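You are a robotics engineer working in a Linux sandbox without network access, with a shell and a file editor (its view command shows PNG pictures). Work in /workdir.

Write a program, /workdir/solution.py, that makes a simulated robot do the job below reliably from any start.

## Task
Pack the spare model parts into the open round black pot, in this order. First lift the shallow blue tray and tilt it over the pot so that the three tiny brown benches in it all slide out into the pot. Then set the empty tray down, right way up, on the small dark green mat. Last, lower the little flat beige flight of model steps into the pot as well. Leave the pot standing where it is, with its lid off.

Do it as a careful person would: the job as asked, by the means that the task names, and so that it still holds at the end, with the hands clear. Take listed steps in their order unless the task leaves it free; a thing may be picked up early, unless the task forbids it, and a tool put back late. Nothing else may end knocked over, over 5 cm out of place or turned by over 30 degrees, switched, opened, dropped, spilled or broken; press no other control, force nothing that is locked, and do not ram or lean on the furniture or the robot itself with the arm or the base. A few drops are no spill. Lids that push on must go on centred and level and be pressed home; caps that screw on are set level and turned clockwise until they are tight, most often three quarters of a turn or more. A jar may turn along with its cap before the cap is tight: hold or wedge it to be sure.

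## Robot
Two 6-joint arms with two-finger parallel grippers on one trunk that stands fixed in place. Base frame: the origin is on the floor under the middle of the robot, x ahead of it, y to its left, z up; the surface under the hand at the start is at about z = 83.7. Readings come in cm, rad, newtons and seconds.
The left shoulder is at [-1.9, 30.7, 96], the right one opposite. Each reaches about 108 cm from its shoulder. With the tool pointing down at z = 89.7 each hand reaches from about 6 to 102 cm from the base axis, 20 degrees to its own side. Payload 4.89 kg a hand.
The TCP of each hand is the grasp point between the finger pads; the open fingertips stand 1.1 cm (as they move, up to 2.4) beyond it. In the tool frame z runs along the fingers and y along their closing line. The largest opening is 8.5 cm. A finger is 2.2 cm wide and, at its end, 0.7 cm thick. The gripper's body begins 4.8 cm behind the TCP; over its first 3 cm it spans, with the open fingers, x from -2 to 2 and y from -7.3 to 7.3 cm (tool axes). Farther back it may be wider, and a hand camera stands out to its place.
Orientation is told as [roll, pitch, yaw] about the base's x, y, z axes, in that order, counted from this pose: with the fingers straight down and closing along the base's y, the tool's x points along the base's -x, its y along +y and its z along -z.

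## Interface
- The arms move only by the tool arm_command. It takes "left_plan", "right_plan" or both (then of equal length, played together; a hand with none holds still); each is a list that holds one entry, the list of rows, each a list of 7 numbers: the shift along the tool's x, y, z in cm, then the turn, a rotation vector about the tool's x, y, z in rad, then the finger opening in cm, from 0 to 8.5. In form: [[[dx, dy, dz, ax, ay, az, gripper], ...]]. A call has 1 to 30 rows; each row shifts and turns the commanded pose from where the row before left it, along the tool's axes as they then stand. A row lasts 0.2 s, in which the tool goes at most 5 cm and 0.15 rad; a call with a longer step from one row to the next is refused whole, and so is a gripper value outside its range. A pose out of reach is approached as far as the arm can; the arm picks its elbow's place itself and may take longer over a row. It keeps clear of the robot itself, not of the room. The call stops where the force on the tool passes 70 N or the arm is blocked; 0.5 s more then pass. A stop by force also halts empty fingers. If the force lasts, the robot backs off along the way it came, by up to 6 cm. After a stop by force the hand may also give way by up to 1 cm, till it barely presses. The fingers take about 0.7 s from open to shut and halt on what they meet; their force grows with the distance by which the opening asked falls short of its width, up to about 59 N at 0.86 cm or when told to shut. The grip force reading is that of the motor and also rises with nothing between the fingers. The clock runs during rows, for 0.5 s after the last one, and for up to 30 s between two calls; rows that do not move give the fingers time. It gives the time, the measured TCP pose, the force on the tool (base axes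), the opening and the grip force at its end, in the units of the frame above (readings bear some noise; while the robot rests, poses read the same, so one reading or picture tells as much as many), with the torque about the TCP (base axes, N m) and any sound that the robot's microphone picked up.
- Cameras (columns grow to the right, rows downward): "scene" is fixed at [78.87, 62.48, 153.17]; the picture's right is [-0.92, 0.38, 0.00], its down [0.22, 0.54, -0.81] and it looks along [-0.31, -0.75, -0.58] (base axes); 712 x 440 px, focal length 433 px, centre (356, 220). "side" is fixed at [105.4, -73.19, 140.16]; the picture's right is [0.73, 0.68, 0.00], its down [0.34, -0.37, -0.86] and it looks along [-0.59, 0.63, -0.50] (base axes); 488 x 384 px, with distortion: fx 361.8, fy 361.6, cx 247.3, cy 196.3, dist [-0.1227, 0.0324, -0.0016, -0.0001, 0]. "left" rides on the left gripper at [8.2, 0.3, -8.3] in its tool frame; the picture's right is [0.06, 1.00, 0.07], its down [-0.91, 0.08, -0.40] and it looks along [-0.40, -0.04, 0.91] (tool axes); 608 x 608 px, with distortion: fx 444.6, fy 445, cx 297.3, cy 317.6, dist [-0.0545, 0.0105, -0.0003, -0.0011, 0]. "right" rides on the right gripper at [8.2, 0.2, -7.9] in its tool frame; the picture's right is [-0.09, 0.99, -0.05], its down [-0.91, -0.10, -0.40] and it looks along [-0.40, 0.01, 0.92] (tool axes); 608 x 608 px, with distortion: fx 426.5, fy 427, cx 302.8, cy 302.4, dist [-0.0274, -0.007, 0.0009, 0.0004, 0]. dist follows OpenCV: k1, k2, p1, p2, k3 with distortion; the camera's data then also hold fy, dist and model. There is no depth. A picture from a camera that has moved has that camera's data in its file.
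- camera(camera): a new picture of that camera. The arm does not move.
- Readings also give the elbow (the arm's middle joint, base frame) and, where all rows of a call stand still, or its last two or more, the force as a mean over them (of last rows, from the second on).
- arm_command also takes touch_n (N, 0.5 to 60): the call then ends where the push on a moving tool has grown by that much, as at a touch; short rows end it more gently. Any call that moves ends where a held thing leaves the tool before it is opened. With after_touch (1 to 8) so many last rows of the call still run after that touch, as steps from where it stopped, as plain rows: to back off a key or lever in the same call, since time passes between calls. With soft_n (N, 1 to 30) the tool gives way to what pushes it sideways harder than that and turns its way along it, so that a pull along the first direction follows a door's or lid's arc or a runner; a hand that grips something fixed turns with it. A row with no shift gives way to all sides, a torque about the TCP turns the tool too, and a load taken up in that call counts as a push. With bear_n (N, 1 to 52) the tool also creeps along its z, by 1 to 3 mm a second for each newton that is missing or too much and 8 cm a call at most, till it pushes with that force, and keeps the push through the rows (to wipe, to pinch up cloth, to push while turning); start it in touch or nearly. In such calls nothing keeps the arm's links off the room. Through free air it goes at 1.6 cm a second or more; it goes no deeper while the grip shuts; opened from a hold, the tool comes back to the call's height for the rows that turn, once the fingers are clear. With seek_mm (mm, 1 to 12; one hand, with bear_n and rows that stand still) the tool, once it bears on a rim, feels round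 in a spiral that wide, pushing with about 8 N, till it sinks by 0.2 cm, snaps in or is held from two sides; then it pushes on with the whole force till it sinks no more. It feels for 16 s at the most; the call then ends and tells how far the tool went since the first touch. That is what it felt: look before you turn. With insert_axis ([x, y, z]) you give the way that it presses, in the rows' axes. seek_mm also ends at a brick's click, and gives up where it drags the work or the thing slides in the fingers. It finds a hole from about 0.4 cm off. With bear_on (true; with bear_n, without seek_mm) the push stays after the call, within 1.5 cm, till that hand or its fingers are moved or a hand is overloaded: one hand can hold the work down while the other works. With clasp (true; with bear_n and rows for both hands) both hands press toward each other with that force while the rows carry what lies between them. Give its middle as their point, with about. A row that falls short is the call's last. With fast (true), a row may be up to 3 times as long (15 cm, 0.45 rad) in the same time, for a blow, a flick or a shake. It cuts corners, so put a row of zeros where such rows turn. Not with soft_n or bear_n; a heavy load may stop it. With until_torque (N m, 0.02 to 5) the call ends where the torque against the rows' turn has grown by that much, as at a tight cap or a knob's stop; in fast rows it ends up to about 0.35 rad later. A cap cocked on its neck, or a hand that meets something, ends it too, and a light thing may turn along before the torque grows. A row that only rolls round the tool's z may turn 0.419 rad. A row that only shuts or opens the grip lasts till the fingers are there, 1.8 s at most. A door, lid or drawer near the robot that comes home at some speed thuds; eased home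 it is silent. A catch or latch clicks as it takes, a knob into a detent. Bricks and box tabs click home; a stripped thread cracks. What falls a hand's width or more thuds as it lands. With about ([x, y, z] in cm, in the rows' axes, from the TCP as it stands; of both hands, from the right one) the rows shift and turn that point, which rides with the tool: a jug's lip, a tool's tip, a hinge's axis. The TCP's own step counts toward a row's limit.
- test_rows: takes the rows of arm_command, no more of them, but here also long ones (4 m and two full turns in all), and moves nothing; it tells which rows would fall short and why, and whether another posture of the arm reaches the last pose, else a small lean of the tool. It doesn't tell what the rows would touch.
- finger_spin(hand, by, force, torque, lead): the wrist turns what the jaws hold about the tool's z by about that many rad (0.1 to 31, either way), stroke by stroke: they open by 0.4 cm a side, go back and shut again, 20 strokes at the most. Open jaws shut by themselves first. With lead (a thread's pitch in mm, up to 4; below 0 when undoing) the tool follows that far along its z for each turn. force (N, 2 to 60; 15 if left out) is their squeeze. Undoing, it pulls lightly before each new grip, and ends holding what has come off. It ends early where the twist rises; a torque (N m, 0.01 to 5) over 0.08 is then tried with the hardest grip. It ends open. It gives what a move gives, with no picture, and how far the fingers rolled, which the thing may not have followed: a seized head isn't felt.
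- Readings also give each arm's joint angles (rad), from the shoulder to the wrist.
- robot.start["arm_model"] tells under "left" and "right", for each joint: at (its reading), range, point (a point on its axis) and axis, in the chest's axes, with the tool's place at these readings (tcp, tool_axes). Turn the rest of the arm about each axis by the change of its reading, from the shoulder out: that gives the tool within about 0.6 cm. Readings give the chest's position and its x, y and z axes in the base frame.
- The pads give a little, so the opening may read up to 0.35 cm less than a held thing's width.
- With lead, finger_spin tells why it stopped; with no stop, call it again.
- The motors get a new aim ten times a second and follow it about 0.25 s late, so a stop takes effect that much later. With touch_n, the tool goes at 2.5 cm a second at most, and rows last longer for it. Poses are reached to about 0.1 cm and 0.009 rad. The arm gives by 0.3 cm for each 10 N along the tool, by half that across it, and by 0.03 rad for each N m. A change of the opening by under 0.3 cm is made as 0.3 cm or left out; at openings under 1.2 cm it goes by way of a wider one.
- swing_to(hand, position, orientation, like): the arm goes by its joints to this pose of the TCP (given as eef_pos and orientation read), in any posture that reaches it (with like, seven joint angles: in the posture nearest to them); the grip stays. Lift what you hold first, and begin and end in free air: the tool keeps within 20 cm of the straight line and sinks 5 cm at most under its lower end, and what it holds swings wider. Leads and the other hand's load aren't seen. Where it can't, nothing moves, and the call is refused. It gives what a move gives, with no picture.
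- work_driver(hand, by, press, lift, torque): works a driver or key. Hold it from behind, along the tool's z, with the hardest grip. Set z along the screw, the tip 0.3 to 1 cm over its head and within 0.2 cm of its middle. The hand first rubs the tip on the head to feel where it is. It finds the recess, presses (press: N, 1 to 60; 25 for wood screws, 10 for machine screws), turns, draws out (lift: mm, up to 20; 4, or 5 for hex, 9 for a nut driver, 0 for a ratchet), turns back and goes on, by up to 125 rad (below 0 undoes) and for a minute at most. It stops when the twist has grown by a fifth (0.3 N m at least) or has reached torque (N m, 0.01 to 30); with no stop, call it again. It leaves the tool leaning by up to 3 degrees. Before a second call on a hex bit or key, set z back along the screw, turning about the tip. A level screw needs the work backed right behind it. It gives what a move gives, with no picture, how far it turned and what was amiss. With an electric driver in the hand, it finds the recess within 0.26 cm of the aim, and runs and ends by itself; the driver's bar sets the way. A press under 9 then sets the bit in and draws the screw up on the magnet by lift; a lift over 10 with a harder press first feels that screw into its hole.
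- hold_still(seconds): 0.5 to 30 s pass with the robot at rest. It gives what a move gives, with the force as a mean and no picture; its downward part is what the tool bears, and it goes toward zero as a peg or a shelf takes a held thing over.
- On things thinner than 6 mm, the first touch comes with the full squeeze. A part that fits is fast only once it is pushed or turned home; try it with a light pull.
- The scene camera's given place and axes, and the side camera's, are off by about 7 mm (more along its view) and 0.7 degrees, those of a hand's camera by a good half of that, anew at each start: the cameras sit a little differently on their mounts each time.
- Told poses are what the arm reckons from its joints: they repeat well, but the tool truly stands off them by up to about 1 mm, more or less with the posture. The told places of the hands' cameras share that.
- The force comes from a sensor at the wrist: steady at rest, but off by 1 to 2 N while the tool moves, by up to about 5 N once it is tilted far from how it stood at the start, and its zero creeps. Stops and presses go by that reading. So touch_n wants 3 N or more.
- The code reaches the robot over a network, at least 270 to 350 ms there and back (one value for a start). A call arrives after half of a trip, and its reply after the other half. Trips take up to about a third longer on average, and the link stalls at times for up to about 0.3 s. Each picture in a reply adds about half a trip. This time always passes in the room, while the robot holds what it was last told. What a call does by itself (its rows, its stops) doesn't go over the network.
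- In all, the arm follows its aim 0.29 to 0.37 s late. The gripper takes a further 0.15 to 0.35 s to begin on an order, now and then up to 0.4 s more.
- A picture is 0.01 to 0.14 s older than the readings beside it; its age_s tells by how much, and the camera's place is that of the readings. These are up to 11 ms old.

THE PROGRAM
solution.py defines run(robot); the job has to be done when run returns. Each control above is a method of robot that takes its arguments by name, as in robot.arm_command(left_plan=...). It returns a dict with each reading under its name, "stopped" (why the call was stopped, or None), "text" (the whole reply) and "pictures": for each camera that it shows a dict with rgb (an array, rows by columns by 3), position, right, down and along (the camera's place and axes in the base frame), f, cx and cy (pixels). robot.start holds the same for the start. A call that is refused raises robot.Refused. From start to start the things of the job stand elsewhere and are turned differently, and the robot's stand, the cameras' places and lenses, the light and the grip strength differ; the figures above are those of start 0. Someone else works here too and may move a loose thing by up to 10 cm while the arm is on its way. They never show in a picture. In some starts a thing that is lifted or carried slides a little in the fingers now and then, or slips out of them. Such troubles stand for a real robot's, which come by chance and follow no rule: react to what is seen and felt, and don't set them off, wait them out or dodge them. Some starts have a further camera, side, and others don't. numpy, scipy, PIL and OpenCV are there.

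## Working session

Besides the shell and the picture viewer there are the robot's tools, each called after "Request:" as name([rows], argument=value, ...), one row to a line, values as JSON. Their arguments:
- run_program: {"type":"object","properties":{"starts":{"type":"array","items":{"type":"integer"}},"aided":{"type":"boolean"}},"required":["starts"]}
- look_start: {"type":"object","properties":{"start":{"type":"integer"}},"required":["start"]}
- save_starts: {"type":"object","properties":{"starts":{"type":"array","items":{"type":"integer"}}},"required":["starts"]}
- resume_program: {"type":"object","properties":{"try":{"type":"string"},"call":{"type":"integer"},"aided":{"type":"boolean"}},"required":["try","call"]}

Start 0 reads:
t: 0.0
left_eef_pos: [38.71, 2.73, 120.02]
left_orientation: [0.0, -0.001, 0.0]
left_wrist_force: [0.0, 0.0, 0.0]
left_torque: [0.0, 0.0, 0.0]
left_finger_gap: 8.52
left_grasp_force: 0.2
left_joint angles: [0.611, 0.012, 0.0, 1.412, 1.426, 1.571, 0.613]
left_elbow: [5.98, 41.09, 138.5]
right_eef_pos: [42.15, -36.96, 119.4]
right_orientation: [-0.002, 0.0, 0.0]
right_wrist_force: [0.0, 0.0, 0.0]
right_torque: [0.0, 0.0, 0.0]
right_finger_gap: 8.52
right_grasp_force: 0.1
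right_joint angles: [-0.236, -0.347, 0.0, 1.723, 1.375, 1.573, -0.236]
right_elbow: [-7.91, -37.9, 136.01]
chest position: [-0.0, -0.02, 96.01]
chest axes: [[1.0, -0.0001, 0.0], [0.0001, 1.0, 0.0], [0.0, 0.0, 1.0]]
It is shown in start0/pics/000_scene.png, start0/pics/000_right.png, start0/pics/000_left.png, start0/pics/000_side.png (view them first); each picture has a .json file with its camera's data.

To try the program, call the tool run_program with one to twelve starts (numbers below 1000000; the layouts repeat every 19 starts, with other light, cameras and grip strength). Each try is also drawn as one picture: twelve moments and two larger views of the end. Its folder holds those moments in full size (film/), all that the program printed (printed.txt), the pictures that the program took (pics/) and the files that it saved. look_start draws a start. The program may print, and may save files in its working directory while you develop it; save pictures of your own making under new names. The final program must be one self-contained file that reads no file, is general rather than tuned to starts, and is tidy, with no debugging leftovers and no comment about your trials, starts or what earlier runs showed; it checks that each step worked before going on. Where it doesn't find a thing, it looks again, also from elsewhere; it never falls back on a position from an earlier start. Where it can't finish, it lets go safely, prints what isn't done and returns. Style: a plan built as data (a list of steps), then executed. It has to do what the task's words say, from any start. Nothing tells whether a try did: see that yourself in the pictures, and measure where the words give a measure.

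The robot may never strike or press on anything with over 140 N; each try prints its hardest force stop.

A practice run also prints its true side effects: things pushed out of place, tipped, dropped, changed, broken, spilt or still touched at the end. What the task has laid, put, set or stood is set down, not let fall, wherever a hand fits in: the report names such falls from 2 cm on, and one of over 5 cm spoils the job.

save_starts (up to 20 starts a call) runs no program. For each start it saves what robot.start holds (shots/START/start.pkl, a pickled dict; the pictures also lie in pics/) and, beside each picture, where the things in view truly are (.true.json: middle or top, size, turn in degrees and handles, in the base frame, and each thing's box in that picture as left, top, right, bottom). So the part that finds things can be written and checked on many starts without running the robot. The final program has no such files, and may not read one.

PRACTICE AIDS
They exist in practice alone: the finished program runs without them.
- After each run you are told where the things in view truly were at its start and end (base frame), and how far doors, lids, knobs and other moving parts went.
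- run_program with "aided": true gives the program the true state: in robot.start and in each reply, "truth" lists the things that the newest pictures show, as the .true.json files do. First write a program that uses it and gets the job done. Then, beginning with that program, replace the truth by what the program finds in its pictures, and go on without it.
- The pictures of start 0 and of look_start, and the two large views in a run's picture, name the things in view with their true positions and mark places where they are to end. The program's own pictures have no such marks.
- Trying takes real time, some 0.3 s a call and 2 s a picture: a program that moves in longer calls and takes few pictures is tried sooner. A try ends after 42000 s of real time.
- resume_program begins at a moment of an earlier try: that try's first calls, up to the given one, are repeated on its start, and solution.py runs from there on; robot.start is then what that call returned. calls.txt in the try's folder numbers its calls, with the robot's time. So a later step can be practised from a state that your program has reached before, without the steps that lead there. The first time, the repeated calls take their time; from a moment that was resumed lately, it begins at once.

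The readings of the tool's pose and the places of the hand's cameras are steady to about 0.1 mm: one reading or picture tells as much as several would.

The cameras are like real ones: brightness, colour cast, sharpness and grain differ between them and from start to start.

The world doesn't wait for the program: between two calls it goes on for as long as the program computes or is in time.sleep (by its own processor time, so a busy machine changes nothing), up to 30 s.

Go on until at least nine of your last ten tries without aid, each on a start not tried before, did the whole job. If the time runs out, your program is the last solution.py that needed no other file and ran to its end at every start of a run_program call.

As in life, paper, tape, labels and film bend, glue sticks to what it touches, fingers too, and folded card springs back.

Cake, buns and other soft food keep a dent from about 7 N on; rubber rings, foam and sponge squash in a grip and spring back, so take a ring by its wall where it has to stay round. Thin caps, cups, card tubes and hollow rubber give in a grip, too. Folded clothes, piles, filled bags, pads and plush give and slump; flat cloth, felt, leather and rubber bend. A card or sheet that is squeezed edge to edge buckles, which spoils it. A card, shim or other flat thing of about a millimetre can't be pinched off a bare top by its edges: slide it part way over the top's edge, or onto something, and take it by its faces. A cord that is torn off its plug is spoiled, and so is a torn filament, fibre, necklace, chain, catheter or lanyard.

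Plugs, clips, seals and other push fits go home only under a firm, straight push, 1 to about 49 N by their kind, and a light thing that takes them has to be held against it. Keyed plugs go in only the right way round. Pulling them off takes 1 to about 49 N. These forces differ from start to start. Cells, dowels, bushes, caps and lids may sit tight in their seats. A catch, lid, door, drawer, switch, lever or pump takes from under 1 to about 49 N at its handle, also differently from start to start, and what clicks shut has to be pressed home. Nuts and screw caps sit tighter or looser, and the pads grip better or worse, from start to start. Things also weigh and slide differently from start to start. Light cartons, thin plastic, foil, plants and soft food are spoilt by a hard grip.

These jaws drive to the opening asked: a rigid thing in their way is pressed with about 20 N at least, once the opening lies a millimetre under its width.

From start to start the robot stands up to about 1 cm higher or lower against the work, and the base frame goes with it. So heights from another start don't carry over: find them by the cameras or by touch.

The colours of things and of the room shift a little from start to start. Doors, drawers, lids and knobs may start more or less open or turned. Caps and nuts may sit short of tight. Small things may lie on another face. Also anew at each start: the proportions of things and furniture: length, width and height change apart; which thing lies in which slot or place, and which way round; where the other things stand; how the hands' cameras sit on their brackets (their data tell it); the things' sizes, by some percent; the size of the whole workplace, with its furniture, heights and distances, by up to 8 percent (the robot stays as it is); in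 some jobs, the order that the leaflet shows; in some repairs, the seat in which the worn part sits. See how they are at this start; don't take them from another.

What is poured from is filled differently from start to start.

```bash
cd /workdir; ls -laR . | head -60; cat start0/pics/*.json; nproc; free -g; python3 -c "import cv2, numpy, scipy; print(cv2.__version__, numpy.__version__, scipy.__version__)"; pip list 2>/dev/null
```

```text
.:
total 16
drwxr-xr-x  4 agent agent 4096 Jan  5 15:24 .
drwxr-xr-x 22 root  root  4096 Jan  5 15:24 ..
drwxr-xr-x  2 agent agent 4096 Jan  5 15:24 pics
drwxr-xr-x  3 agent agent 4096 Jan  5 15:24 start0

./pics:
total 8
drwxr-xr-x 2 agent agent 4096 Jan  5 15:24 .
drwxr-xr-x 4 agent agent 4096 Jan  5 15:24 ..

./start0:
total 12
drwxr-xr-x 3 agent agent 4096 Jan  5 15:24 .
drwxr-xr-x 4 agent agent 4096 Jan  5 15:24 ..
drwxr-xr-x 2 agent agent 4096 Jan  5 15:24 pics

./start0/pics:
total 1796
drwxr-xr-x 2 agent agent   4096 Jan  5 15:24 .
drwxr-xr-x 3 agent agent   4096 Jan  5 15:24 ..
-rw-r--r-- 1 agent agent    277 Jan  1  1970 000_left.json
-rw-r--r-- 1 agent agent 570640 Jan  1  1970 000_left.png
-rw-r--r-- 1 agent agent    273 Jan  1  1970 000_right.json
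-rw-r--r-- 1 agent agent 453913 Jan  1  1970 000_right.png
-rw-r--r-- 1 agent agent    195 Jan  1  1970 000_scene.json
-rw-r--r-- 1 agent agent 469354 Jan  1  1970 000_scene.png
-rw-r--r-- 1 agent agent    273 Jan  1  1970 000_side.json
-rw-r--r-- 1 agent agent 313953 Jan  1  1970 000_side.png
{"position": [30.49, 3.03, 128.37], "right": [-0.0589, 0.9959, -0.0691], "down": [0.9137, 0.0816, 0.3981], "along": [0.4021, -0.0397, -0.9147], "f": 444.6, "cx": 297.3, "cy": 317.6, "fy": 445.0, "dist": [-0.0545, 0.0105, -0.0003, -0.0011, 0], "model": "radial", "age_s": 0.041}{"position": [33.79, -36.74, 127.34], "right": [0.0917, 0.9947, 0.0462], "down": [0.9114, -0.1026, 0.3985], "along": [0.4012, 0.0055, -0.916], "f": 426.5, "cx": 302.8, "cy": 302.4, "fy": 427.0, "dist": [-0.0274, -0.007, 0.0009, 0.0004, 0], "model": "radial", "age_s": 0.04}{"position": [78.87, 62.48, 153.17], "right": [-0.9234, 0.3837, 0.0], "down": [0.2237, 0.5383, -0.8125], "along": [-0.3118, -0.7503, -0.583], "f": 432.8, "cx": 356.0, "cy": 220.0, "age_s": 0.102}{"position": [105.4, -73.19, 140.16], "right": [0.7333, 0.68, 0.0], "down": [0.3417, -0.3684, -0.8646], "along": [-0.5879, 0.634, -0.5025], "f": 361.8, "cx": 247.3, "cy": 196.3, "fy": 361.6, "dist": [-0.1227, 0.0324, -0.0016, -0.0001, 0], "model": "radial", "age_s": 0.096}2
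               total        used        free      shared  buff/cache   available
Mem:               3           0           3           0           0           3
Swap:              0           0           0
4.12.0 2.3.5 1.16.1
```

View /workdir/start0/pics/000_scene.png

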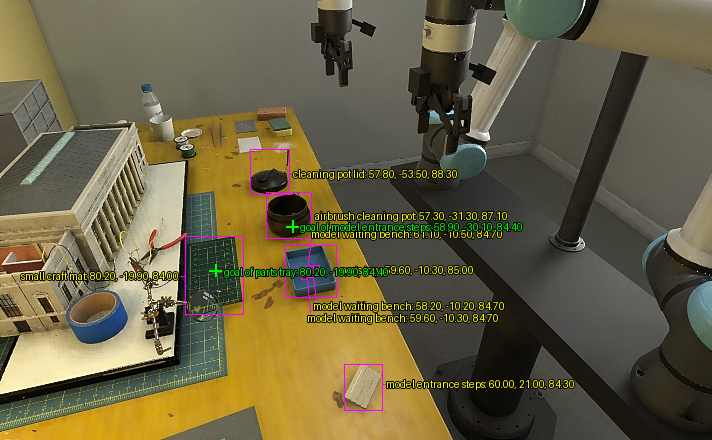

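View /workdir/start0/pics/000_right.png

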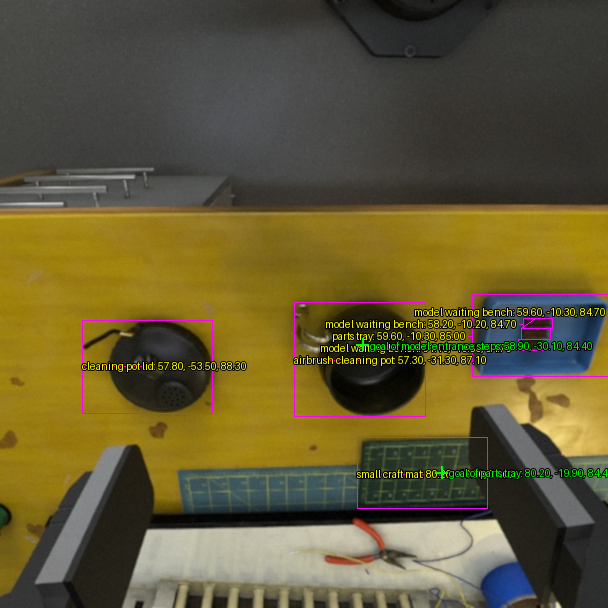

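View /workdir/start0/pics/000_left.png

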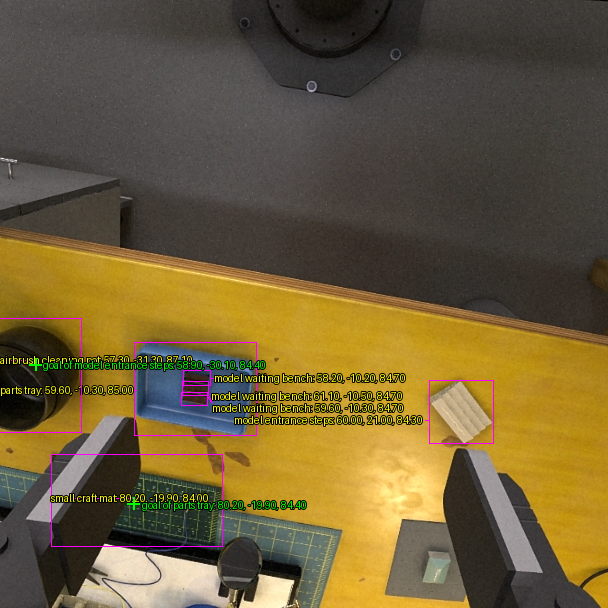

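View /workdir/start0/pics/000_side.png

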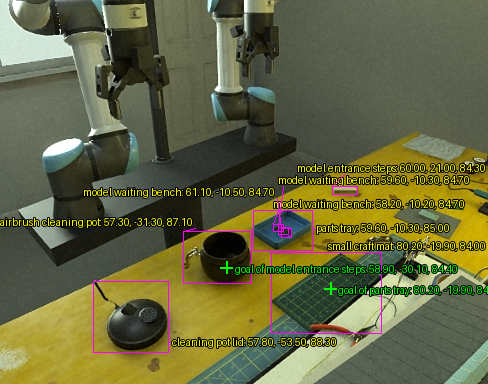

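Request:
save_starts(starts=[0,1,2,3,4,5,6,7,8,9,10,11,12,13,14,15,16,17,18,19])

```text
shots/0: start.pkl, pics/000_scene.true.json, pics/000_right.true.json, pics/000_left.true.json, pics/000_side.true.json
shots/1: start.pkl, pics/000_scene.true.json, pics/000_right.true.json, pics/000_left.true.json, pics/000_side.true.json
shots/2: start.pkl, pics/000_scene.true.json, pics/000_right.true.json, pics/000_left.true.json, pics/000_side.true.json
shots/3: start.pkl, pics/000_scene.true.json, pics/000_right.true.json, pics/000_left.true.json, pics/000_side.true.json
shots/4: start.pkl, pics/000_scene.true.json, pics/000_right.true.json, pics/000_left.true.json, pics/000_side.true.json
shots/5: start.pkl, pics/000_scene.true.json, pics/000_right.true.json, pics/000_left.true.json, pics/000_side.true.json
shots/6: start.pkl, pics/000_scene.true.json, pics/000_right.true.json, pics/000_left.true.json, pics/000_side.true.json
shots/7: start.pkl, pics/000_scene.true.json, pics/000_right.true.json, pics/000_left.true.json, pics/000_side.true.json
shots/8: start.pkl, pics/000_scene.true.json, pics/000_right.true.json, pics/000_left.true.json, pics/000_side.true.json
shots/9: start.pkl, pics/000_scene.true.json, pics/000_right.true.json, pics/000_left.true.json, pics/000_side.true.json
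shots/10: start.pkl, pics/000_scene.true.json, pics/000_right.true.json, pics/000_left.true.json, pics/000_side.true.json
shots/11: start.pkl, pics/000_scene.true.json, pics/000_right.true.json, pics/000_left.true.json, pics/000_side.true.json
shots/12: start.pkl, pics/000_scene.true.json, pics/000_right.true.json, pics/000_left.true.json, pics/000_side.true.json
shots/13: start.pkl, pics/000_scene.true.json, pics/000_right.true.json, pics/000_left.true.json, pics/000_side.true.json
shots/14: start.pkl, pics/000_scene.true.json, pics/000_right.true.json, pics/000_left.true.json, pics/000_side.true.json
shots/15: start.pkl, pics/000_scene.true.json, pics/000_right.true.json, pics/000_left.true.json, pics/000_side.true.json
shots/16: start.pkl, pics/000_scene.true.json, pics/000_right.true.json, pics/000_left.true.json, pics/000_side.true.json
shots/17: start.pkl, pics/000_scene.true.json, pics/000_right.true.json, pics/000_left.true.json, pics/000_side.true.json
shots/18: start.pkl, pics/000_scene.true.json, pics/000_right.true.json, pics/000_left.true.json, pics/000_side.true.json
shots/19: start.pkl, pics/000_scene.true.json, pics/000_right.true.json, pics/000_left.true.json, pics/000_side.true.json
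```

```bash
cd /workdir; ls shots/0 shots/0/pics; cat shots/0/pics/000_scene.true.json; echo; python3 -c "
import pickle
d=pickle.load(open('shots/0/start.pkl','rb'))
for k,v in d.items():
    if k=='pictures':
        for c,p in v.items(): print(c,{a:(b if a!='rgb' else b.shape) for a,b in p.items()})
    else: print(k,repr(v))
"
```

```text
shots/0:
pics
start.pkl

shots/0/pics:
000_left.json
000_left.png
000_left.true.json
000_right.json
000_right.png
000_right.true.json
000_scene.json
000_scene.png
000_scene.true.json
000_side.json
000_side.png
000_side.true.json
{"time_s": 0.0, "things": [{"name": "parts tray", "centre": [59.6, -10.3, 85.0], "size": [13.4, 9.3, 2.6], "yaw": -96.0, "tilt": 0, "foot_top_z": [83.7, 86.3], "box": [285, 245, 336, 297]}, {"name": "airbrush cleaning pot", "centre": [57.3, -31.3, 87.1], "size": [11.4, 15.4, 6.9], "yaw": -55.0, "tilt": 0, "foot_top_z": [83.7, 90.6], "box": [266, 192, 311, 238]}, {"name": "model waiting bench", "centre": [58.2, -10.2, 84.7], "size": [2.9, 0.7, 1.1], "yaw": -96.0, "tilt": 0, "foot_top_z": [84.1, 85.2], "box": [313, 265, 319, 276]}, {"name": "model waiting bench", "centre": [61.1, -10.5, 84.7], "size": [2.9, 0.7, 1.1], "yaw": -96.0, "tilt": 0, "foot_top_z": [84.1, 85.2], "box": [301, 268, 307, 279]}, {"name": "model waiting bench", "centre": [59.6, -10.3, 84.7], "size": [2.9, 0.7, 1.1], "yaw": -96.0, "tilt": 0, "foot_top_z": [84.1, 85.2], "box": [307, 266, 313, 277]}, {"name": "small craft mat", "centre": [80.2, -19.9, 84.0], "size": [23.6, 11.7, 0.2], "yaw": -96.0, "tilt": 0, "foot_top_z": [83.9, 84.1], "box": [185, 236, 243, 314]}, {"name": "model entrance steps", "centre": [60.0, 21.0, 84.3], "size": [7.2, 4.1, 1.2], "yaw": -137.0, "tilt": 0, "foot_top_z": [83.7, 84.9], "box": [344, 364, 382, 410]}, {"name":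 "cleaning pot lid", "centre": [57.8, -53.5, 88.3], "size": [11.4, 13.3, 9.2], "yaw": -96.0, "tilt": 0, "foot_top_z": [83.7, 92.8], "box": [250, 149, 289, 194]}]}
stopped None
text 't: 0.0\nleft_eef_pos: [38.71, 2.73, 120.02]\nleft_orientation: [0.0, -0.001, 0.0]\nleft_wrist_force: [0.0, 0.0, 0.0]\nleft_torque: [0.0, 0.0, 0.0]\nleft_finger_gap: 8.52\nleft_grasp_force: 0.2\nleft_joint angles: [0.611, 0.012, 0.0, 1.412, 1.426, 1.571, 0.613]\nleft_elbow: [5.98, 41.09, 138.5]\nright_eef_pos: [42.15, -36.96, 119.4]\nright_orientation: [-0.002, 0.0, 0.0]\nright_wrist_force: [0.0, 0.0, 0.0]\nright_torque: [0.0, 0.0, 0.0]\nright_finger_gap: 8.52\nright_grasp_force: 0.1\nright_joint angles: [-0.236, -0.347, 0.0, 1.723, 1.375, 1.573, -0.236]\nright_elbow: [-7.91, -37.9, 136.01]\nchest position: [-0.0, -0.02, 96.01]\nchest axes: [[1.0, -0.0001, 0.0], [0.0001, 1.0, 0.0], [0.0, 0.0, 1.0]]'
t 0.0
left_eef_pos [38.71, 2.73, 120.02]
left_orientation [0.0, -0.001, 0.0]
left_wrist_force [0.0, 0.0, 0.0]
left_torque [0.0, 0.0, 0.0]
left_finger_gap 8.52
left_grasp_force 0.2
left_joint angles [0.611, 0.012, 0.0, 1.412, 1.426, 1.571, 0.613]
left_elbow [5.98, 41.09, 138.5]
right_eef_pos [42.15, -36.96, 119.4]
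right_orientation [-0.002, 0.0, 0.0]
right_wrist_force [0.0, 0.0, 0.0]
right_torque [0.0, 0.0, 0.0]
right_finger_gap 8.52
right_grasp_force 0.1
right_joint angles [-0.236, -0.347, 0.0, 1.723, 1.375, 1.573, -0.236]
right_elbow [-7.91, -37.9, 136.01]
chest position [-0.0, -0.02, 96.01]
chest axes [[1.0, -0.0001, 0.0], [0.0001, 1.0, 0.0], [0.0, 0.0, 1.0]]
scene {'position': array([ 78.87,  62.48, 153.17]), 'right': array([-0.9234,  0.3837,  0.    ]), 'down': array([ 0.2237,  0.5383, -0.8125]), 'along': array([-0.3118, -0.7503, -0.583 ]), 'f': 432.8, 'cx': 356.0, 'cy': 220.0, 'age_s': 0.102, 'rgb': (440, 712, 3)}
right {'position': array([ 33.79, -36.74, 127.34]), 'right': array([0.0917, 0.9947, 0.0462]), 'down': array([ 0.9114, -0.1026,  0.3985]), 'along': array([ 0.4012,  0.0055, -0.916 ]), 'f': 426.5, 'cx': 302.8, 'cy': 302.4, 'fy': 427.0, 'dist': array([-0.0274, -0.007 ,  0.0009,  0.0004,  0.    ]), 'model': 'radial', 'age_s': 0.04, 'rgb': (608, 608, 3)}
left {'position': array([ 30.49,   3.03, 128.37]), 'right': array([-0.0589,  0.9959, -0.0691]), 'down': array([0.9137, 0.0816, 0.3981]), 'along': array([ 0.4021, -0.0397, -0.9147]), 'f': 444.6, 'cx': 297.3, 'cy': 317.6, 'fy': 445.0, 'dist': array([-0.0545,  0.0105, -0.0003, -0.0011,  0.    ]), 'model': 'radial', 'age_s': 0.041, 'rgb': (608, 608, 3)}
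side {'position': array([105.4 , -73.19, 140.16]), 'right': array([0.7333, 0.68  , 0.    ]), 'down': array([ 0.3417, -0.3684, -0.8646]), 'along': array([-0.5879,  0.634 , -0.5025]), 'f': 361.8, 'cx': 247.3, 'cy': 196.3, 'fy': 361.6, 'dist': array([-1.227e-01,  3.240e-02, -1.600e-03, -1.000e-04,  0.000e+00]), 'model': 'radial', 'age_s': 0.096, 'rgb': (384, 488, 3)}
arm_model {'left': {'at': [0.61139, 0.01152, 0.0, 1.41267, 1.42611, 1.57115, 0.61191], 'range': [[-2.96706, 2.96706], [-1.65806, 1.95477], [0.0, 0.0], [0.03491, 2.86234], [-1.15192, 4.76475], [-2.96706, 2.96706], [-3.05433, 3.05433]], 'point': [[6.0, 42.0, 0.0], [-1.92, 30.7, 0.0], [-1.92, 30.7, 0.0], [6.0, 41.14, 42.5], [37.76, 18.89, 48.22], [30.47, 8.49, 48.22], [38.67, 2.74, 38.24]], 'axis': [[0.0, 0.0, -1.0], [0.574, 0.8189, 0.0], [0.0, 0.0, 0.0], [0.574, 0.8189, 0.0], [-0.574, -0.8189, 0.0], [0.8189, -0.574, 0.0019], [-0.0018, 0.0008, 1.0]], 'slides': [False, False, False, False, False, False, False], 'tcp': [38.7, 2.73, 24.04], 'tool_axes': [[-1.0, -0.0005, -0.0018], [-0.0005, 1.0, -0.0008], [0.0018, -0.0008, -1.0]]}, 'right': {'at': [-0.23632, -0.34784, 0.0, 1.72229, 1.3748, 1.57202, -0.23632], 'range': [[-2.96706, 2.96706], [-1.65806, 1.95477], [0.0, 0.0], [0.03491, 2.86234], [-1.15192, 4.76475], [-2.96706, 2.96706], [-3.05433, 3.05433]], 'point': [[6.0, -42.0, 0.0], [9.23, -28.58, 0.0], [9.23, -28.58, 0.0], [-7.92, -37.93, 39.95], [29.45, -46.93, 47.6], [32.43, -34.58, 47.6], [42.15, -36.94, 37.61]], 'axis': [[0.0, 0.0, 1.0], [0.2342, 0.9722, 0.0], [0.0, 0.0, 0.0], [0.2342, 0.9722, 0.0], [-0.2342, -0.9722, 0.0], [-0.9722, 0.2342, -0.0004], [0.0001, -0.0013, -1.0]], 'slides': [False, False, False, False, False, False, False], 'tcp': [42.15, -36.96, 23.4], 'tool_axes': [[-1.0, 0.0002, -0.0001], [0.0002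, 1.0, -0.0013], [0.0001, -0.0013, -1.0]]}}
```

```bash
cd /workdir; mkdir -p dev; cat > dev/truth.py <<'E'
import json,glob,pickle,numpy as np
def truth(s):
    T={}
    for f in sorted(glob.glob(f'/workdir/shots/{s}/pics/*.true.json')):
        for t in json.load(open(f))['things']:
            k=t['name']
            if 'bench' in k: k=k+str(t['centre'])
            T[k]=t
    return T
def start(s): return pickle.load(open(f'/workdir/shots/{s}/start.pkl','rb'))
if __name__=='__main__':
  for s in range(20):
    T=truth(s); d=start(s)
    print('---',s,d['left_eef_pos'],d['right_eef_pos'],d['left_orientation'],d['right_orientation'],list(d['pictures']),d['chest position'])
    for k,t in sorted(T.items()): print('  ',t['name'][-14:],t['centre'],t['size'],t['yaw'],t['tilt'],t['foot_top_z'])
E
python3 dev/truth.py
```

```text
--- 0 [38.71, 2.73, 120.02] [42.15, -36.96, 119.4] [0.0, -0.001, 0.0] [-0.002, 0.0, 0.0] ['scene', 'right', 'left', 'side'] [-0.0, -0.02, 96.01]
   h cleaning pot [57.3, -31.3, 87.1] [11.4, 15.4, 6.9] -55.0 0 [83.7, 90.6]
   eaning pot lid [57.8, -53.5, 88.3] [11.4, 13.3, 9.2] -96.0 0 [83.7, 92.8]
   entrance steps [60.0, 21.0, 84.3] [7.2, 4.1, 1.2] -137.0 0 [83.7, 84.9]
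    waiting bench [58.2, -10.2, 84.7] [2.9, 0.7, 1.1] -96.0 0 [84.1, 85.2]
    waiting bench [59.6, -10.3, 84.7] [2.9, 0.7, 1.1] -96.0 0 [84.1, 85.2]
    waiting bench [61.1, -10.5, 84.7] [2.9, 0.7, 1.1] -96.0 0 [84.1, 85.2]
   parts tray [59.6, -10.3, 85.0] [13.4, 9.3, 2.6] -96.0 0 [83.7, 86.3]
   mall craft mat [80.2, -19.9, 84.0] [23.6, 11.7, 0.2] -96.0 0 [83.9, 84.1]
--- 1 [52.54, 19.55, 114.74] [53.62, -16.34, 112.12] [0.0, 0.0, 0.0] [0.0, 0.0, 0.0] ['scene', 'right', 'left', 'side'] [0.0, -0.0, 95.99]
   h cleaning pot [58.8, -13.4, 79.3] [10.8, 14.5, 6.5] 90.0 0 [76.0, 82.5]
   eaning pot lid [69.5, -32.8, 80.3] [10.8, 12.5, 8.6] -84.0 0 [76.0, 84.6]
   entrance steps [55.3, 35.1, 76.6] [6.8, 3.9, 1.1] 175.0 0 [76.0, 77.1]
    waiting bench [61.2, 7.3, 76.9] [2.7, 0.7, 1.1] -84.0 0 [76.4, 77.4]
    waiting bench [62.6, 7.5, 76.9] [2.7, 0.7, 1.1] -84.0 0 [76.4, 77.4]
    waiting bench [63.9, 7.6, 76.9] [2.7, 0.7, 1.1] -84.0 0 [76.4, 77.4]
   parts tray [62.6, 7.5, 77.2] [12.6, 8.7, 2.4] -84.0 0 [76.0, 78.4]
   mall craft mat [83.5, 2.7, 76.3] [22.3, 11.1, 0.2] -84.0 0 [76.2, 76.4]
--- 2 [53.02, 18.18, 115.44] [63.71, -38.88, 114.09] [0.0, 0.0, 0.0] [0.0, 0.0, 0.0] ['scene', 'right', 'left', 'side'] [-0.03, -0.0, 96.0]
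   h cleaning pot [52.0, -27.1, 78.5] [10.3, 13.9, 6.2] 82.0 0 [75.4, 81.6]
   eaning pot lid [61.8, -39.6, 79.5] [10.3, 12.0, 8.3] -88.0 0 [75.4, 83.7]Traceback (most recent call last):
  File "/workdir/dev/truth.py", line 15, in <module>
    for k,t in sorted(T.items()): print('  ',t['name'][-14:],t['centre'],t['size'],t['yaw'],t['tilt'],t['foot_top_z'])
                                                                         ~^^^^^^^^
KeyError: 'size'
```

```bash
cd /workdir; python3 -c "
from PIL import Image
for name,rng in (('a',range(0,6)),('b',range(6,12)),('c',range(12,20))):
    W=Image.new('RGB',(712*2,440*((len(rng)+1)//2)))
    for i,s in enumerate(rng):
        im=Image.open(f'shots/{s}/pics/000_scene.png'); print(s,im.size,Image.open(f'shots/{s}/pics/000_left.png').size,Image.open(f'shots/{s}/pics/000_side.png').size)
        W.paste(im,((i%2)*712,(i//2)*440))
    W.save(f'dev/scene_{name}.png')
"
```

```text
0 (712, 440) (608, 608) (488, 384)
1 (712, 440) (608, 608) (488, 384)
2 (712, 440) (608, 608) (488, 384)
3 (712, 440) (608, 608) (488, 384)
4 (712, 440) (608, 608) (488, 384)
5 (712, 440) (608, 608) (488, 384)
6 (712, 440) (608, 608) (488, 384)
7 (712, 440) (608, 608) (488, 384)
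8 (712, 440) (608, 608) (488, 384)
9 (712, 440) (608, 608) (488, 384)
10 (712, 440) (608, 608) (488, 384)
11 (712, 440) (608, 608) (488, 384)
12 (712, 440) (608, 608) (488, 384)
13 (712, 440) (608, 608) (488, 384)
14 (712, 440) (608, 608) (488, 384)
15 (712, 440) (608, 608) (488, 384)
16 (712, 440) (608, 608) (488, 384)
17 (712, 440) (608, 608) (488, 384)
18 (712, 440) (608, 608) (488, 384)
19 (712, 440) (608, 608) (488, 384)
```

```bash
cd /workdir; cat > dev/truth.py <<'E'
import json,glob,pickle,numpy as np
def truth(s):
    T={}
    for f in sorted(glob.glob(f'/workdir/shots/{s}/pics/*.true.json')):
        for t in json.load(open(f))['things']:
            k=t['name']
            if 'size' not in t: continue
            if 'bench' in k: k=k+str(t['centre'])
            T[k]=t
    return T
def start(s): return pickle.load(open(f'/workdir/shots/{s}/start.pkl','rb'))
if __name__=='__main__':
  for s in range(20):
    T=truth(s); d=start(s)
    print('---',s,d['left_eef_pos'],d['right_eef_pos'],list(d['pictures'])[3:])
    for k,t in sorted(T.items()): 
      if 'bench' not in k: print('  ',t['name'][-8:],t['centre'],t['size'],t['yaw'],t['foot_top_z'][0])
E
python3 dev/truth.py; grep -ho '{"name": "[^{]*' shots/2/pics/*.true.json | grep -v size
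```

```text
--- 0 [38.71, 2.73, 120.02] [42.15, -36.96, 119.4] ['side']
   ning pot [57.3, -31.3, 87.1] [11.4, 15.4, 6.9] -55.0 83.7
    pot lid [57.8, -53.5, 88.3] [11.4, 13.3, 9.2] -96.0 83.7
   ce steps [60.0, 21.0, 84.3] [7.2, 4.1, 1.2] -137.0 83.7
   rts tray [59.6, -10.3, 85.0] [13.4, 9.3, 2.6] -96.0 83.7
   raft mat [80.2, -19.9, 84.0] [23.6, 11.7, 0.2] -96.0 83.9
--- 1 [52.54, 19.55, 114.74] [53.62, -16.34, 112.12] ['side']
   ning pot [58.8, -13.4, 79.3] [10.8, 14.5, 6.5] 90.0 76.0
    pot lid [69.5, -32.8, 80.3] [10.8, 12.5, 8.6] -84.0 76.0
   ce steps [55.3, 35.1, 76.6] [6.8, 3.9, 1.1] 175.0 76.0
   rts tray [62.6, 7.5, 77.2] [12.6, 8.7, 2.4] -84.0 76.0
   raft mat [83.5, 2.7, 76.3] [22.3, 11.1, 0.2] -84.0 76.2
--- 2 [53.02, 18.18, 115.44] [63.71, -38.88, 114.09] ['side']
   ning pot [52.0, -27.1, 78.5] [10.3, 13.9, 6.2] 82.0 75.4
    pot lid [61.8, -39.6, 79.5] [10.3, 12.0, 8.3] -88.0 75.4
   ce steps [49.3, 35.3, 75.9] [6.5, 3.7, 1.1] 67.0 75.4
   rts tray [58.2, -0.6, 76.6] [12.1, 8.4, 2.3] -88.0 75.4
   raft mat [77.8, -6.8, 75.7] [21.4, 10.6, 0.2] -88.0 75.6
--- 3 [35.37, 15.86, 127.69] [48.82, -27.5, 123.57] ['side']
   ning pot [56.7, -11.5, 87.8] [11.9, 16.0, 7.2] -72.0 84.2
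    pot lid [66.3, -39.3, 89.0] [11.9, 13.8, 9.5] -85.0 84.2
   ce steps [60.6, 17.4, 84.8] [7.5, 4.3, 1.2] -84.0 84.2
   rts tray [60.0, 5.2, 85.5] [13.9, 9.6, 2.7] -85.0 84.2
   raft mat [82.8, -0.7, 84.5] [24.6, 12.2, 0.2] -85.0 84.4
--- 4 [36.78, 12.33, 125.61] [42.36, -21.39, 127.76] ['side']
   ning pot [60.0, -22.3, 87.8] [11.9, 16.1, 7.2] 136.0 84.2
   ce steps [45.0, 19.3, 84.9] [7.5, 4.3, 1.2] -152.0 84.2
   rts tray [57.3, 1.7, 85.6] [14.0, 9.7, 2.7] -84.0 84.2
   raft mat [80.4, -3.6, 84.6] [24.7, 12.3, 0.2] -84.0 84.5
--- 5 [46.26, 10.39, 120.75] [51.26, -30.35, 118.18] ['side']
   ning pot [48.3, -19.5, 85.8] [11.7, 15.8, 7.1] -145.0 82.2
    pot lid [55.7, -45.7, 86.9] [11.7, 13.6, 9.4] -93.0 82.2
   ce steps [52.6, 23.9, 82.8] [7.4, 4.2, 1.2] -33.0 82.2
   rts tray [54.9, -1.3, 83.6] [13.7, 9.5, 2.6] -93.0 82.2
   raft mat [76.6, -9.9, 82.5] [24.3, 12.0, 0.2] -93.0 82.4
--- 6 [36.0, 14.46, 128.17] [43.64, -18.55, 123.87] ['side']
   ning pot [50.3, -14.1, 86.7] [11.9, 16.0, 7.2] -87.0 83.1
   ce steps [49.0, 34.0, 83.8] [7.5, 4.3, 1.2] 153.0 83.1
   rts tray [54.7, 4.5, 84.5] [13.9, 9.6, 2.7] -84.0 83.1
   raft mat [77.6, -0.8, 83.5] [24.6, 12.2, 0.2] -84.0 83.3
--- 7 [38.76, 1.97, 126.33] [44.95, -33.49, 128.06] ['side']
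   ning pot [56.4, -31.0, 88.3] [11.4, 15.5, 6.9] -138.0 84.9
   ce steps [52.0, 17.0, 85.5] [7.2, 4.1, 1.2] 147.0 84.9
   rts tray [54.8, -8.2, 86.2] [13.4, 9.3, 2.6] -97.0 84.9
   raft mat [75.3, -18.0, 85.2] [23.7, 11.7, 0.2] -97.0 85.1
--- 8 [38.74, 1.35, 120.14] [43.32, -42.08, 121.55] ['side']
   ning pot [55.2, -40.5, 87.5] [12.0, 16.2, 7.2] 77.0 83.9
    pot lid [52.6, -55.0, 88.7] [12.0, 13.9, 9.6] -97.0 83.9
   ce steps [70.1, 27.4, 84.5] [7.6, 4.3, 1.3] 69.0 83.9
   rts tray [55.3, -9.6, 85.2] [14.0, 9.7, 2.7] -97.0 83.9
   raft mat [76.7, -20.0, 84.2] [24.8, 12.3, 0.2] -97.0 84.1
--- 9 [38.27, 6.33, 129.06] [48.29, -28.43, 123.86] ['side']
   ning pot [66.4, -29.5, 90.1] [11.8, 15.9, 7.1] -93.0 86.5
    pot lid [57.6, -43.7, 91.2] [11.8, 13.7, 9.4] -90.0 86.5
   ce steps [66.9, 15.0, 87.1] [7.4, 4.2, 1.2] -120.0 86.5
   rts tray [55.1, 0.8, 87.8] [13.8, 9.5, 2.6] -90.0 86.5
   raft mat [77.2, -7.0, 86.8] [24.4, 12.1, 0.2] -90.0 86.7
--- 10 [37.21, 11.27, 125.5] [49.55, -26.24, 123.67] ['side']
   ning pot [64.4, -13.9, 90.3] [12.0, 16.2, 7.2] -135.0 86.7
    pot lid [66.7, -40.8, 91.5] [12.0, 13.9, 9.6] -87.0 86.7
   ce steps [73.8, 20.8, 87.3] [7.6, 4.3, 1.3] -161.0 86.7
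   rts tray [61.2, 4.3, 88.0] [14.0, 9.7, 2.7] -87.0 86.7
   raft mat [84.1, -2.1, 87.0] [24.8, 12.3, 0.2] -87.0 86.9
--- 11 [46.12, 11.14, 118.96] [53.37, -35.62, 114.83] ['side']
   ning pot [69.8, -24.5, 78.4] [10.3, 13.9, 6.2] -101.0 75.3
    pot lid [66.3, -45.5, 79.4] [10.3, 12.0, 8.3] -93.0 75.3
   ce steps [64.7, 26.7, 75.8] [6.5, 3.7, 1.1] 134.0 75.3
   rts tray [65.8, -6.4, 76.4] [12.1, 8.4, 2.3] -93.0 75.3
   raft mat [84.9, -14.0, 75.6] [21.4, 10.6, 0.2] -93.0 75.5
--- 12 [38.66, 3.36, 127.26] [47.01, -30.48, 120.53] ['side']
   ning pot [55.8, -25.2, 87.1] [11.7, 15.8, 7.1] 61.0 83.6
    pot lid [57.0, -51.0, 88.3] [11.7, 13.6, 9.4] -94.0 83.6
   ce steps [66.1, 8.9, 84.2] [7.4, 4.2, 1.2] 35.0 83.6
   rts tray [57.0, -6.6, 84.9] [13.7, 9.5, 2.6] -94.0 83.6
   raft mat [78.5, -15.6, 83.9] [24.2, 12.0, 0.2] -94.0 83.8
--- 13 [37.43, 10.3, 128.75] [44.86, -33.51, 127.82] ['side']
   ning pot [63.9, -24.4, 86.2] [11.6, 15.7, 7.0] 83.0 82.7
   ce steps [53.3, 20.8, 83.4] [7.3, 4.2, 1.2] 46.0 82.7
   rts tray [63.1, -5.0, 84.1] [13.6, 9.4, 2.6] -91.0 82.7
   raft mat [84.8, -13.0, 83.1] [24.0, 11.9, 0.2] -91.0 82.9
--- 14 [46.76, 7.76, 116.59] [46.61, -31.29, 126.54] ['side']
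   ning pot [63.8, -26.0, 84.4] [11.5, 15.5, 6.9] -72.0 80.9
   ce steps [62.5, 13.8, 81.5] [7.3, 4.1, 1.2] 130.0 80.9
   rts tray [60.5, 0.5, 82.2] [13.5, 9.3, 2.6] -87.0 80.9
   raft mat [82.4, -5.9, 81.2] [23.8, 11.8, 0.2] -87.0 81.1
--- 15 [36.6, 12.87, 127.75] [48.39, -28.28, 124.76] ['side']
   ning pot [59.0, -22.4, 87.1] [11.8, 15.9, 7.1] -72.0 83.5
   ce steps [58.8, 49.9, 84.1] [7.4, 4.3, 1.2] 128.0 83.5
   rts tray [62.1, 4.3, 84.8] [13.8, 9.6, 2.7] -86.0 83.5
   raft mat [84.8, -1.6, 83.8] [24.4, 12.1, 0.2] -86.0 83.7
--- 16 [47.11, 5.27, 115.14] [47.48, -29.78, 119.14] ['side']
   ning pot [53.6, -27.5, 79.9] [10.6, 14.3, 6.4] 13.0 76.7
   ce steps [73.9, 3.1, 77.2] [6.7, 3.8, 1.1] -17.0 76.7
   rts tray [62.9, -2.9, 77.9] [12.4, 8.6, 2.4] -94.0 76.7
   raft mat [82.4, -11.2, 77.0] [22.0, 10.9, 0.2] -94.0 76.9
--- 17 [57.07, 18.98, 112.74] [57.78, -27.02, 113.89] ['side']
   ning pot [63.5, -16.6, 80.7] [10.4, 14.1, 6.3] 128.0 77.6
    pot lid [63.1, -34.8, 81.8] [10.4, 12.1, 8.4] -88.0 77.6
   ce steps [59.2, 32.3, 78.1] [6.6, 3.8, 1.1] 101.0 77.6
   rts tray [59.1, 4.6, 78.8] [12.2, 8.5, 2.3] -88.0 77.6
   raft mat [78.9, -1.4, 77.9] [21.6, 10.7, 0.2] -88.0 77.8
   ht strip [90.1, 7.5, 91.4] [3.8, 0.3, 0.8] -94.0 91.0
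--- 18 [45.4, 13.55, 119.94] [58.09, -34.21, 116.72] ['side']
   ning pot [64.8, -20.8, 82.3] [10.6, 14.3, 6.4] 47.0 79.1
    pot lid [66.6, -44.3, 83.4] [10.6, 12.3, 8.5] -90.0 79.1
   ce steps [70.9, 7.9, 79.7] [6.7, 3.8, 1.1] 103.0 79.1
   rts tray [63.8, -4.2, 80.3] [12.4, 8.6, 2.4] -90.0 79.1
   raft mat [83.8, -10.9, 79.4] [22.0, 10.9, 0.2] -90.0 79.3
--- 19 [38.42, 5.23, 119.48] [46.2, -31.71, 126.09] ['side']
   ning pot [57.3, -31.3, 87.1] [11.4, 15.4, 6.9] -55.0 83.7
   ce steps [60.0, 21.0, 84.3] [7.2, 4.1, 1.2] -137.0 83.7
   rts tray [59.6, -10.3, 85.0] [13.4, 9.3, 2.6] -96.0 83.7
   raft mat [80.2, -19.9, 84.0] [23.6, 11.7, 0.2] -96.0 83.9
{"name": "magnifier", "centre": [78.9, 7.8, 80.6], "handles": [[81.9, 7.8, 82.1]], "moves": "turns", "axis": [0.01, 1.0, 0.0], "pivot": [85.2, 7.8, 82.9], "now": -0.2, "shut_open": [-5.0, 95.0], "box": [217, 336, 254, 404]}]}
{"name": "magnifier", "centre": [78.9, 7.8, 80.6], "handles": [[81.9, 7.8, 82.1]], "moves": "turns", "axis": [0.01, 1.0, 0.0], "pivot": [85.2, 7.8, 82.9], "now": -0.2, "shut_open": [-5.0, 95.0]}]}
{"name": "magnifier", "centre": [78.9, 7.8, 80.6], "handles": [[81.9, 7.8, 82.1]], "moves": "turns", "axis": [0.01, 1.0, 0.0], "pivot": [85.2, 7.8, 82.9], "now": -0.2, "shut_open": [-5.0, 95.0], "box": [297, 414, 325, 440]}]}
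{"name": "magnifier", "centre": [78.9, 7.8, 80.6], "handles": [[81.9, 7.8, 82.1]], "moves": "turns", "axis": [0.01, 1.0, 0.0], "pivot": [85.2, 7.8, 82.9], "now": -0.2, "shut_open": [-5.0, 95.0], "box": [79, 221, 120, 245]}]}
```

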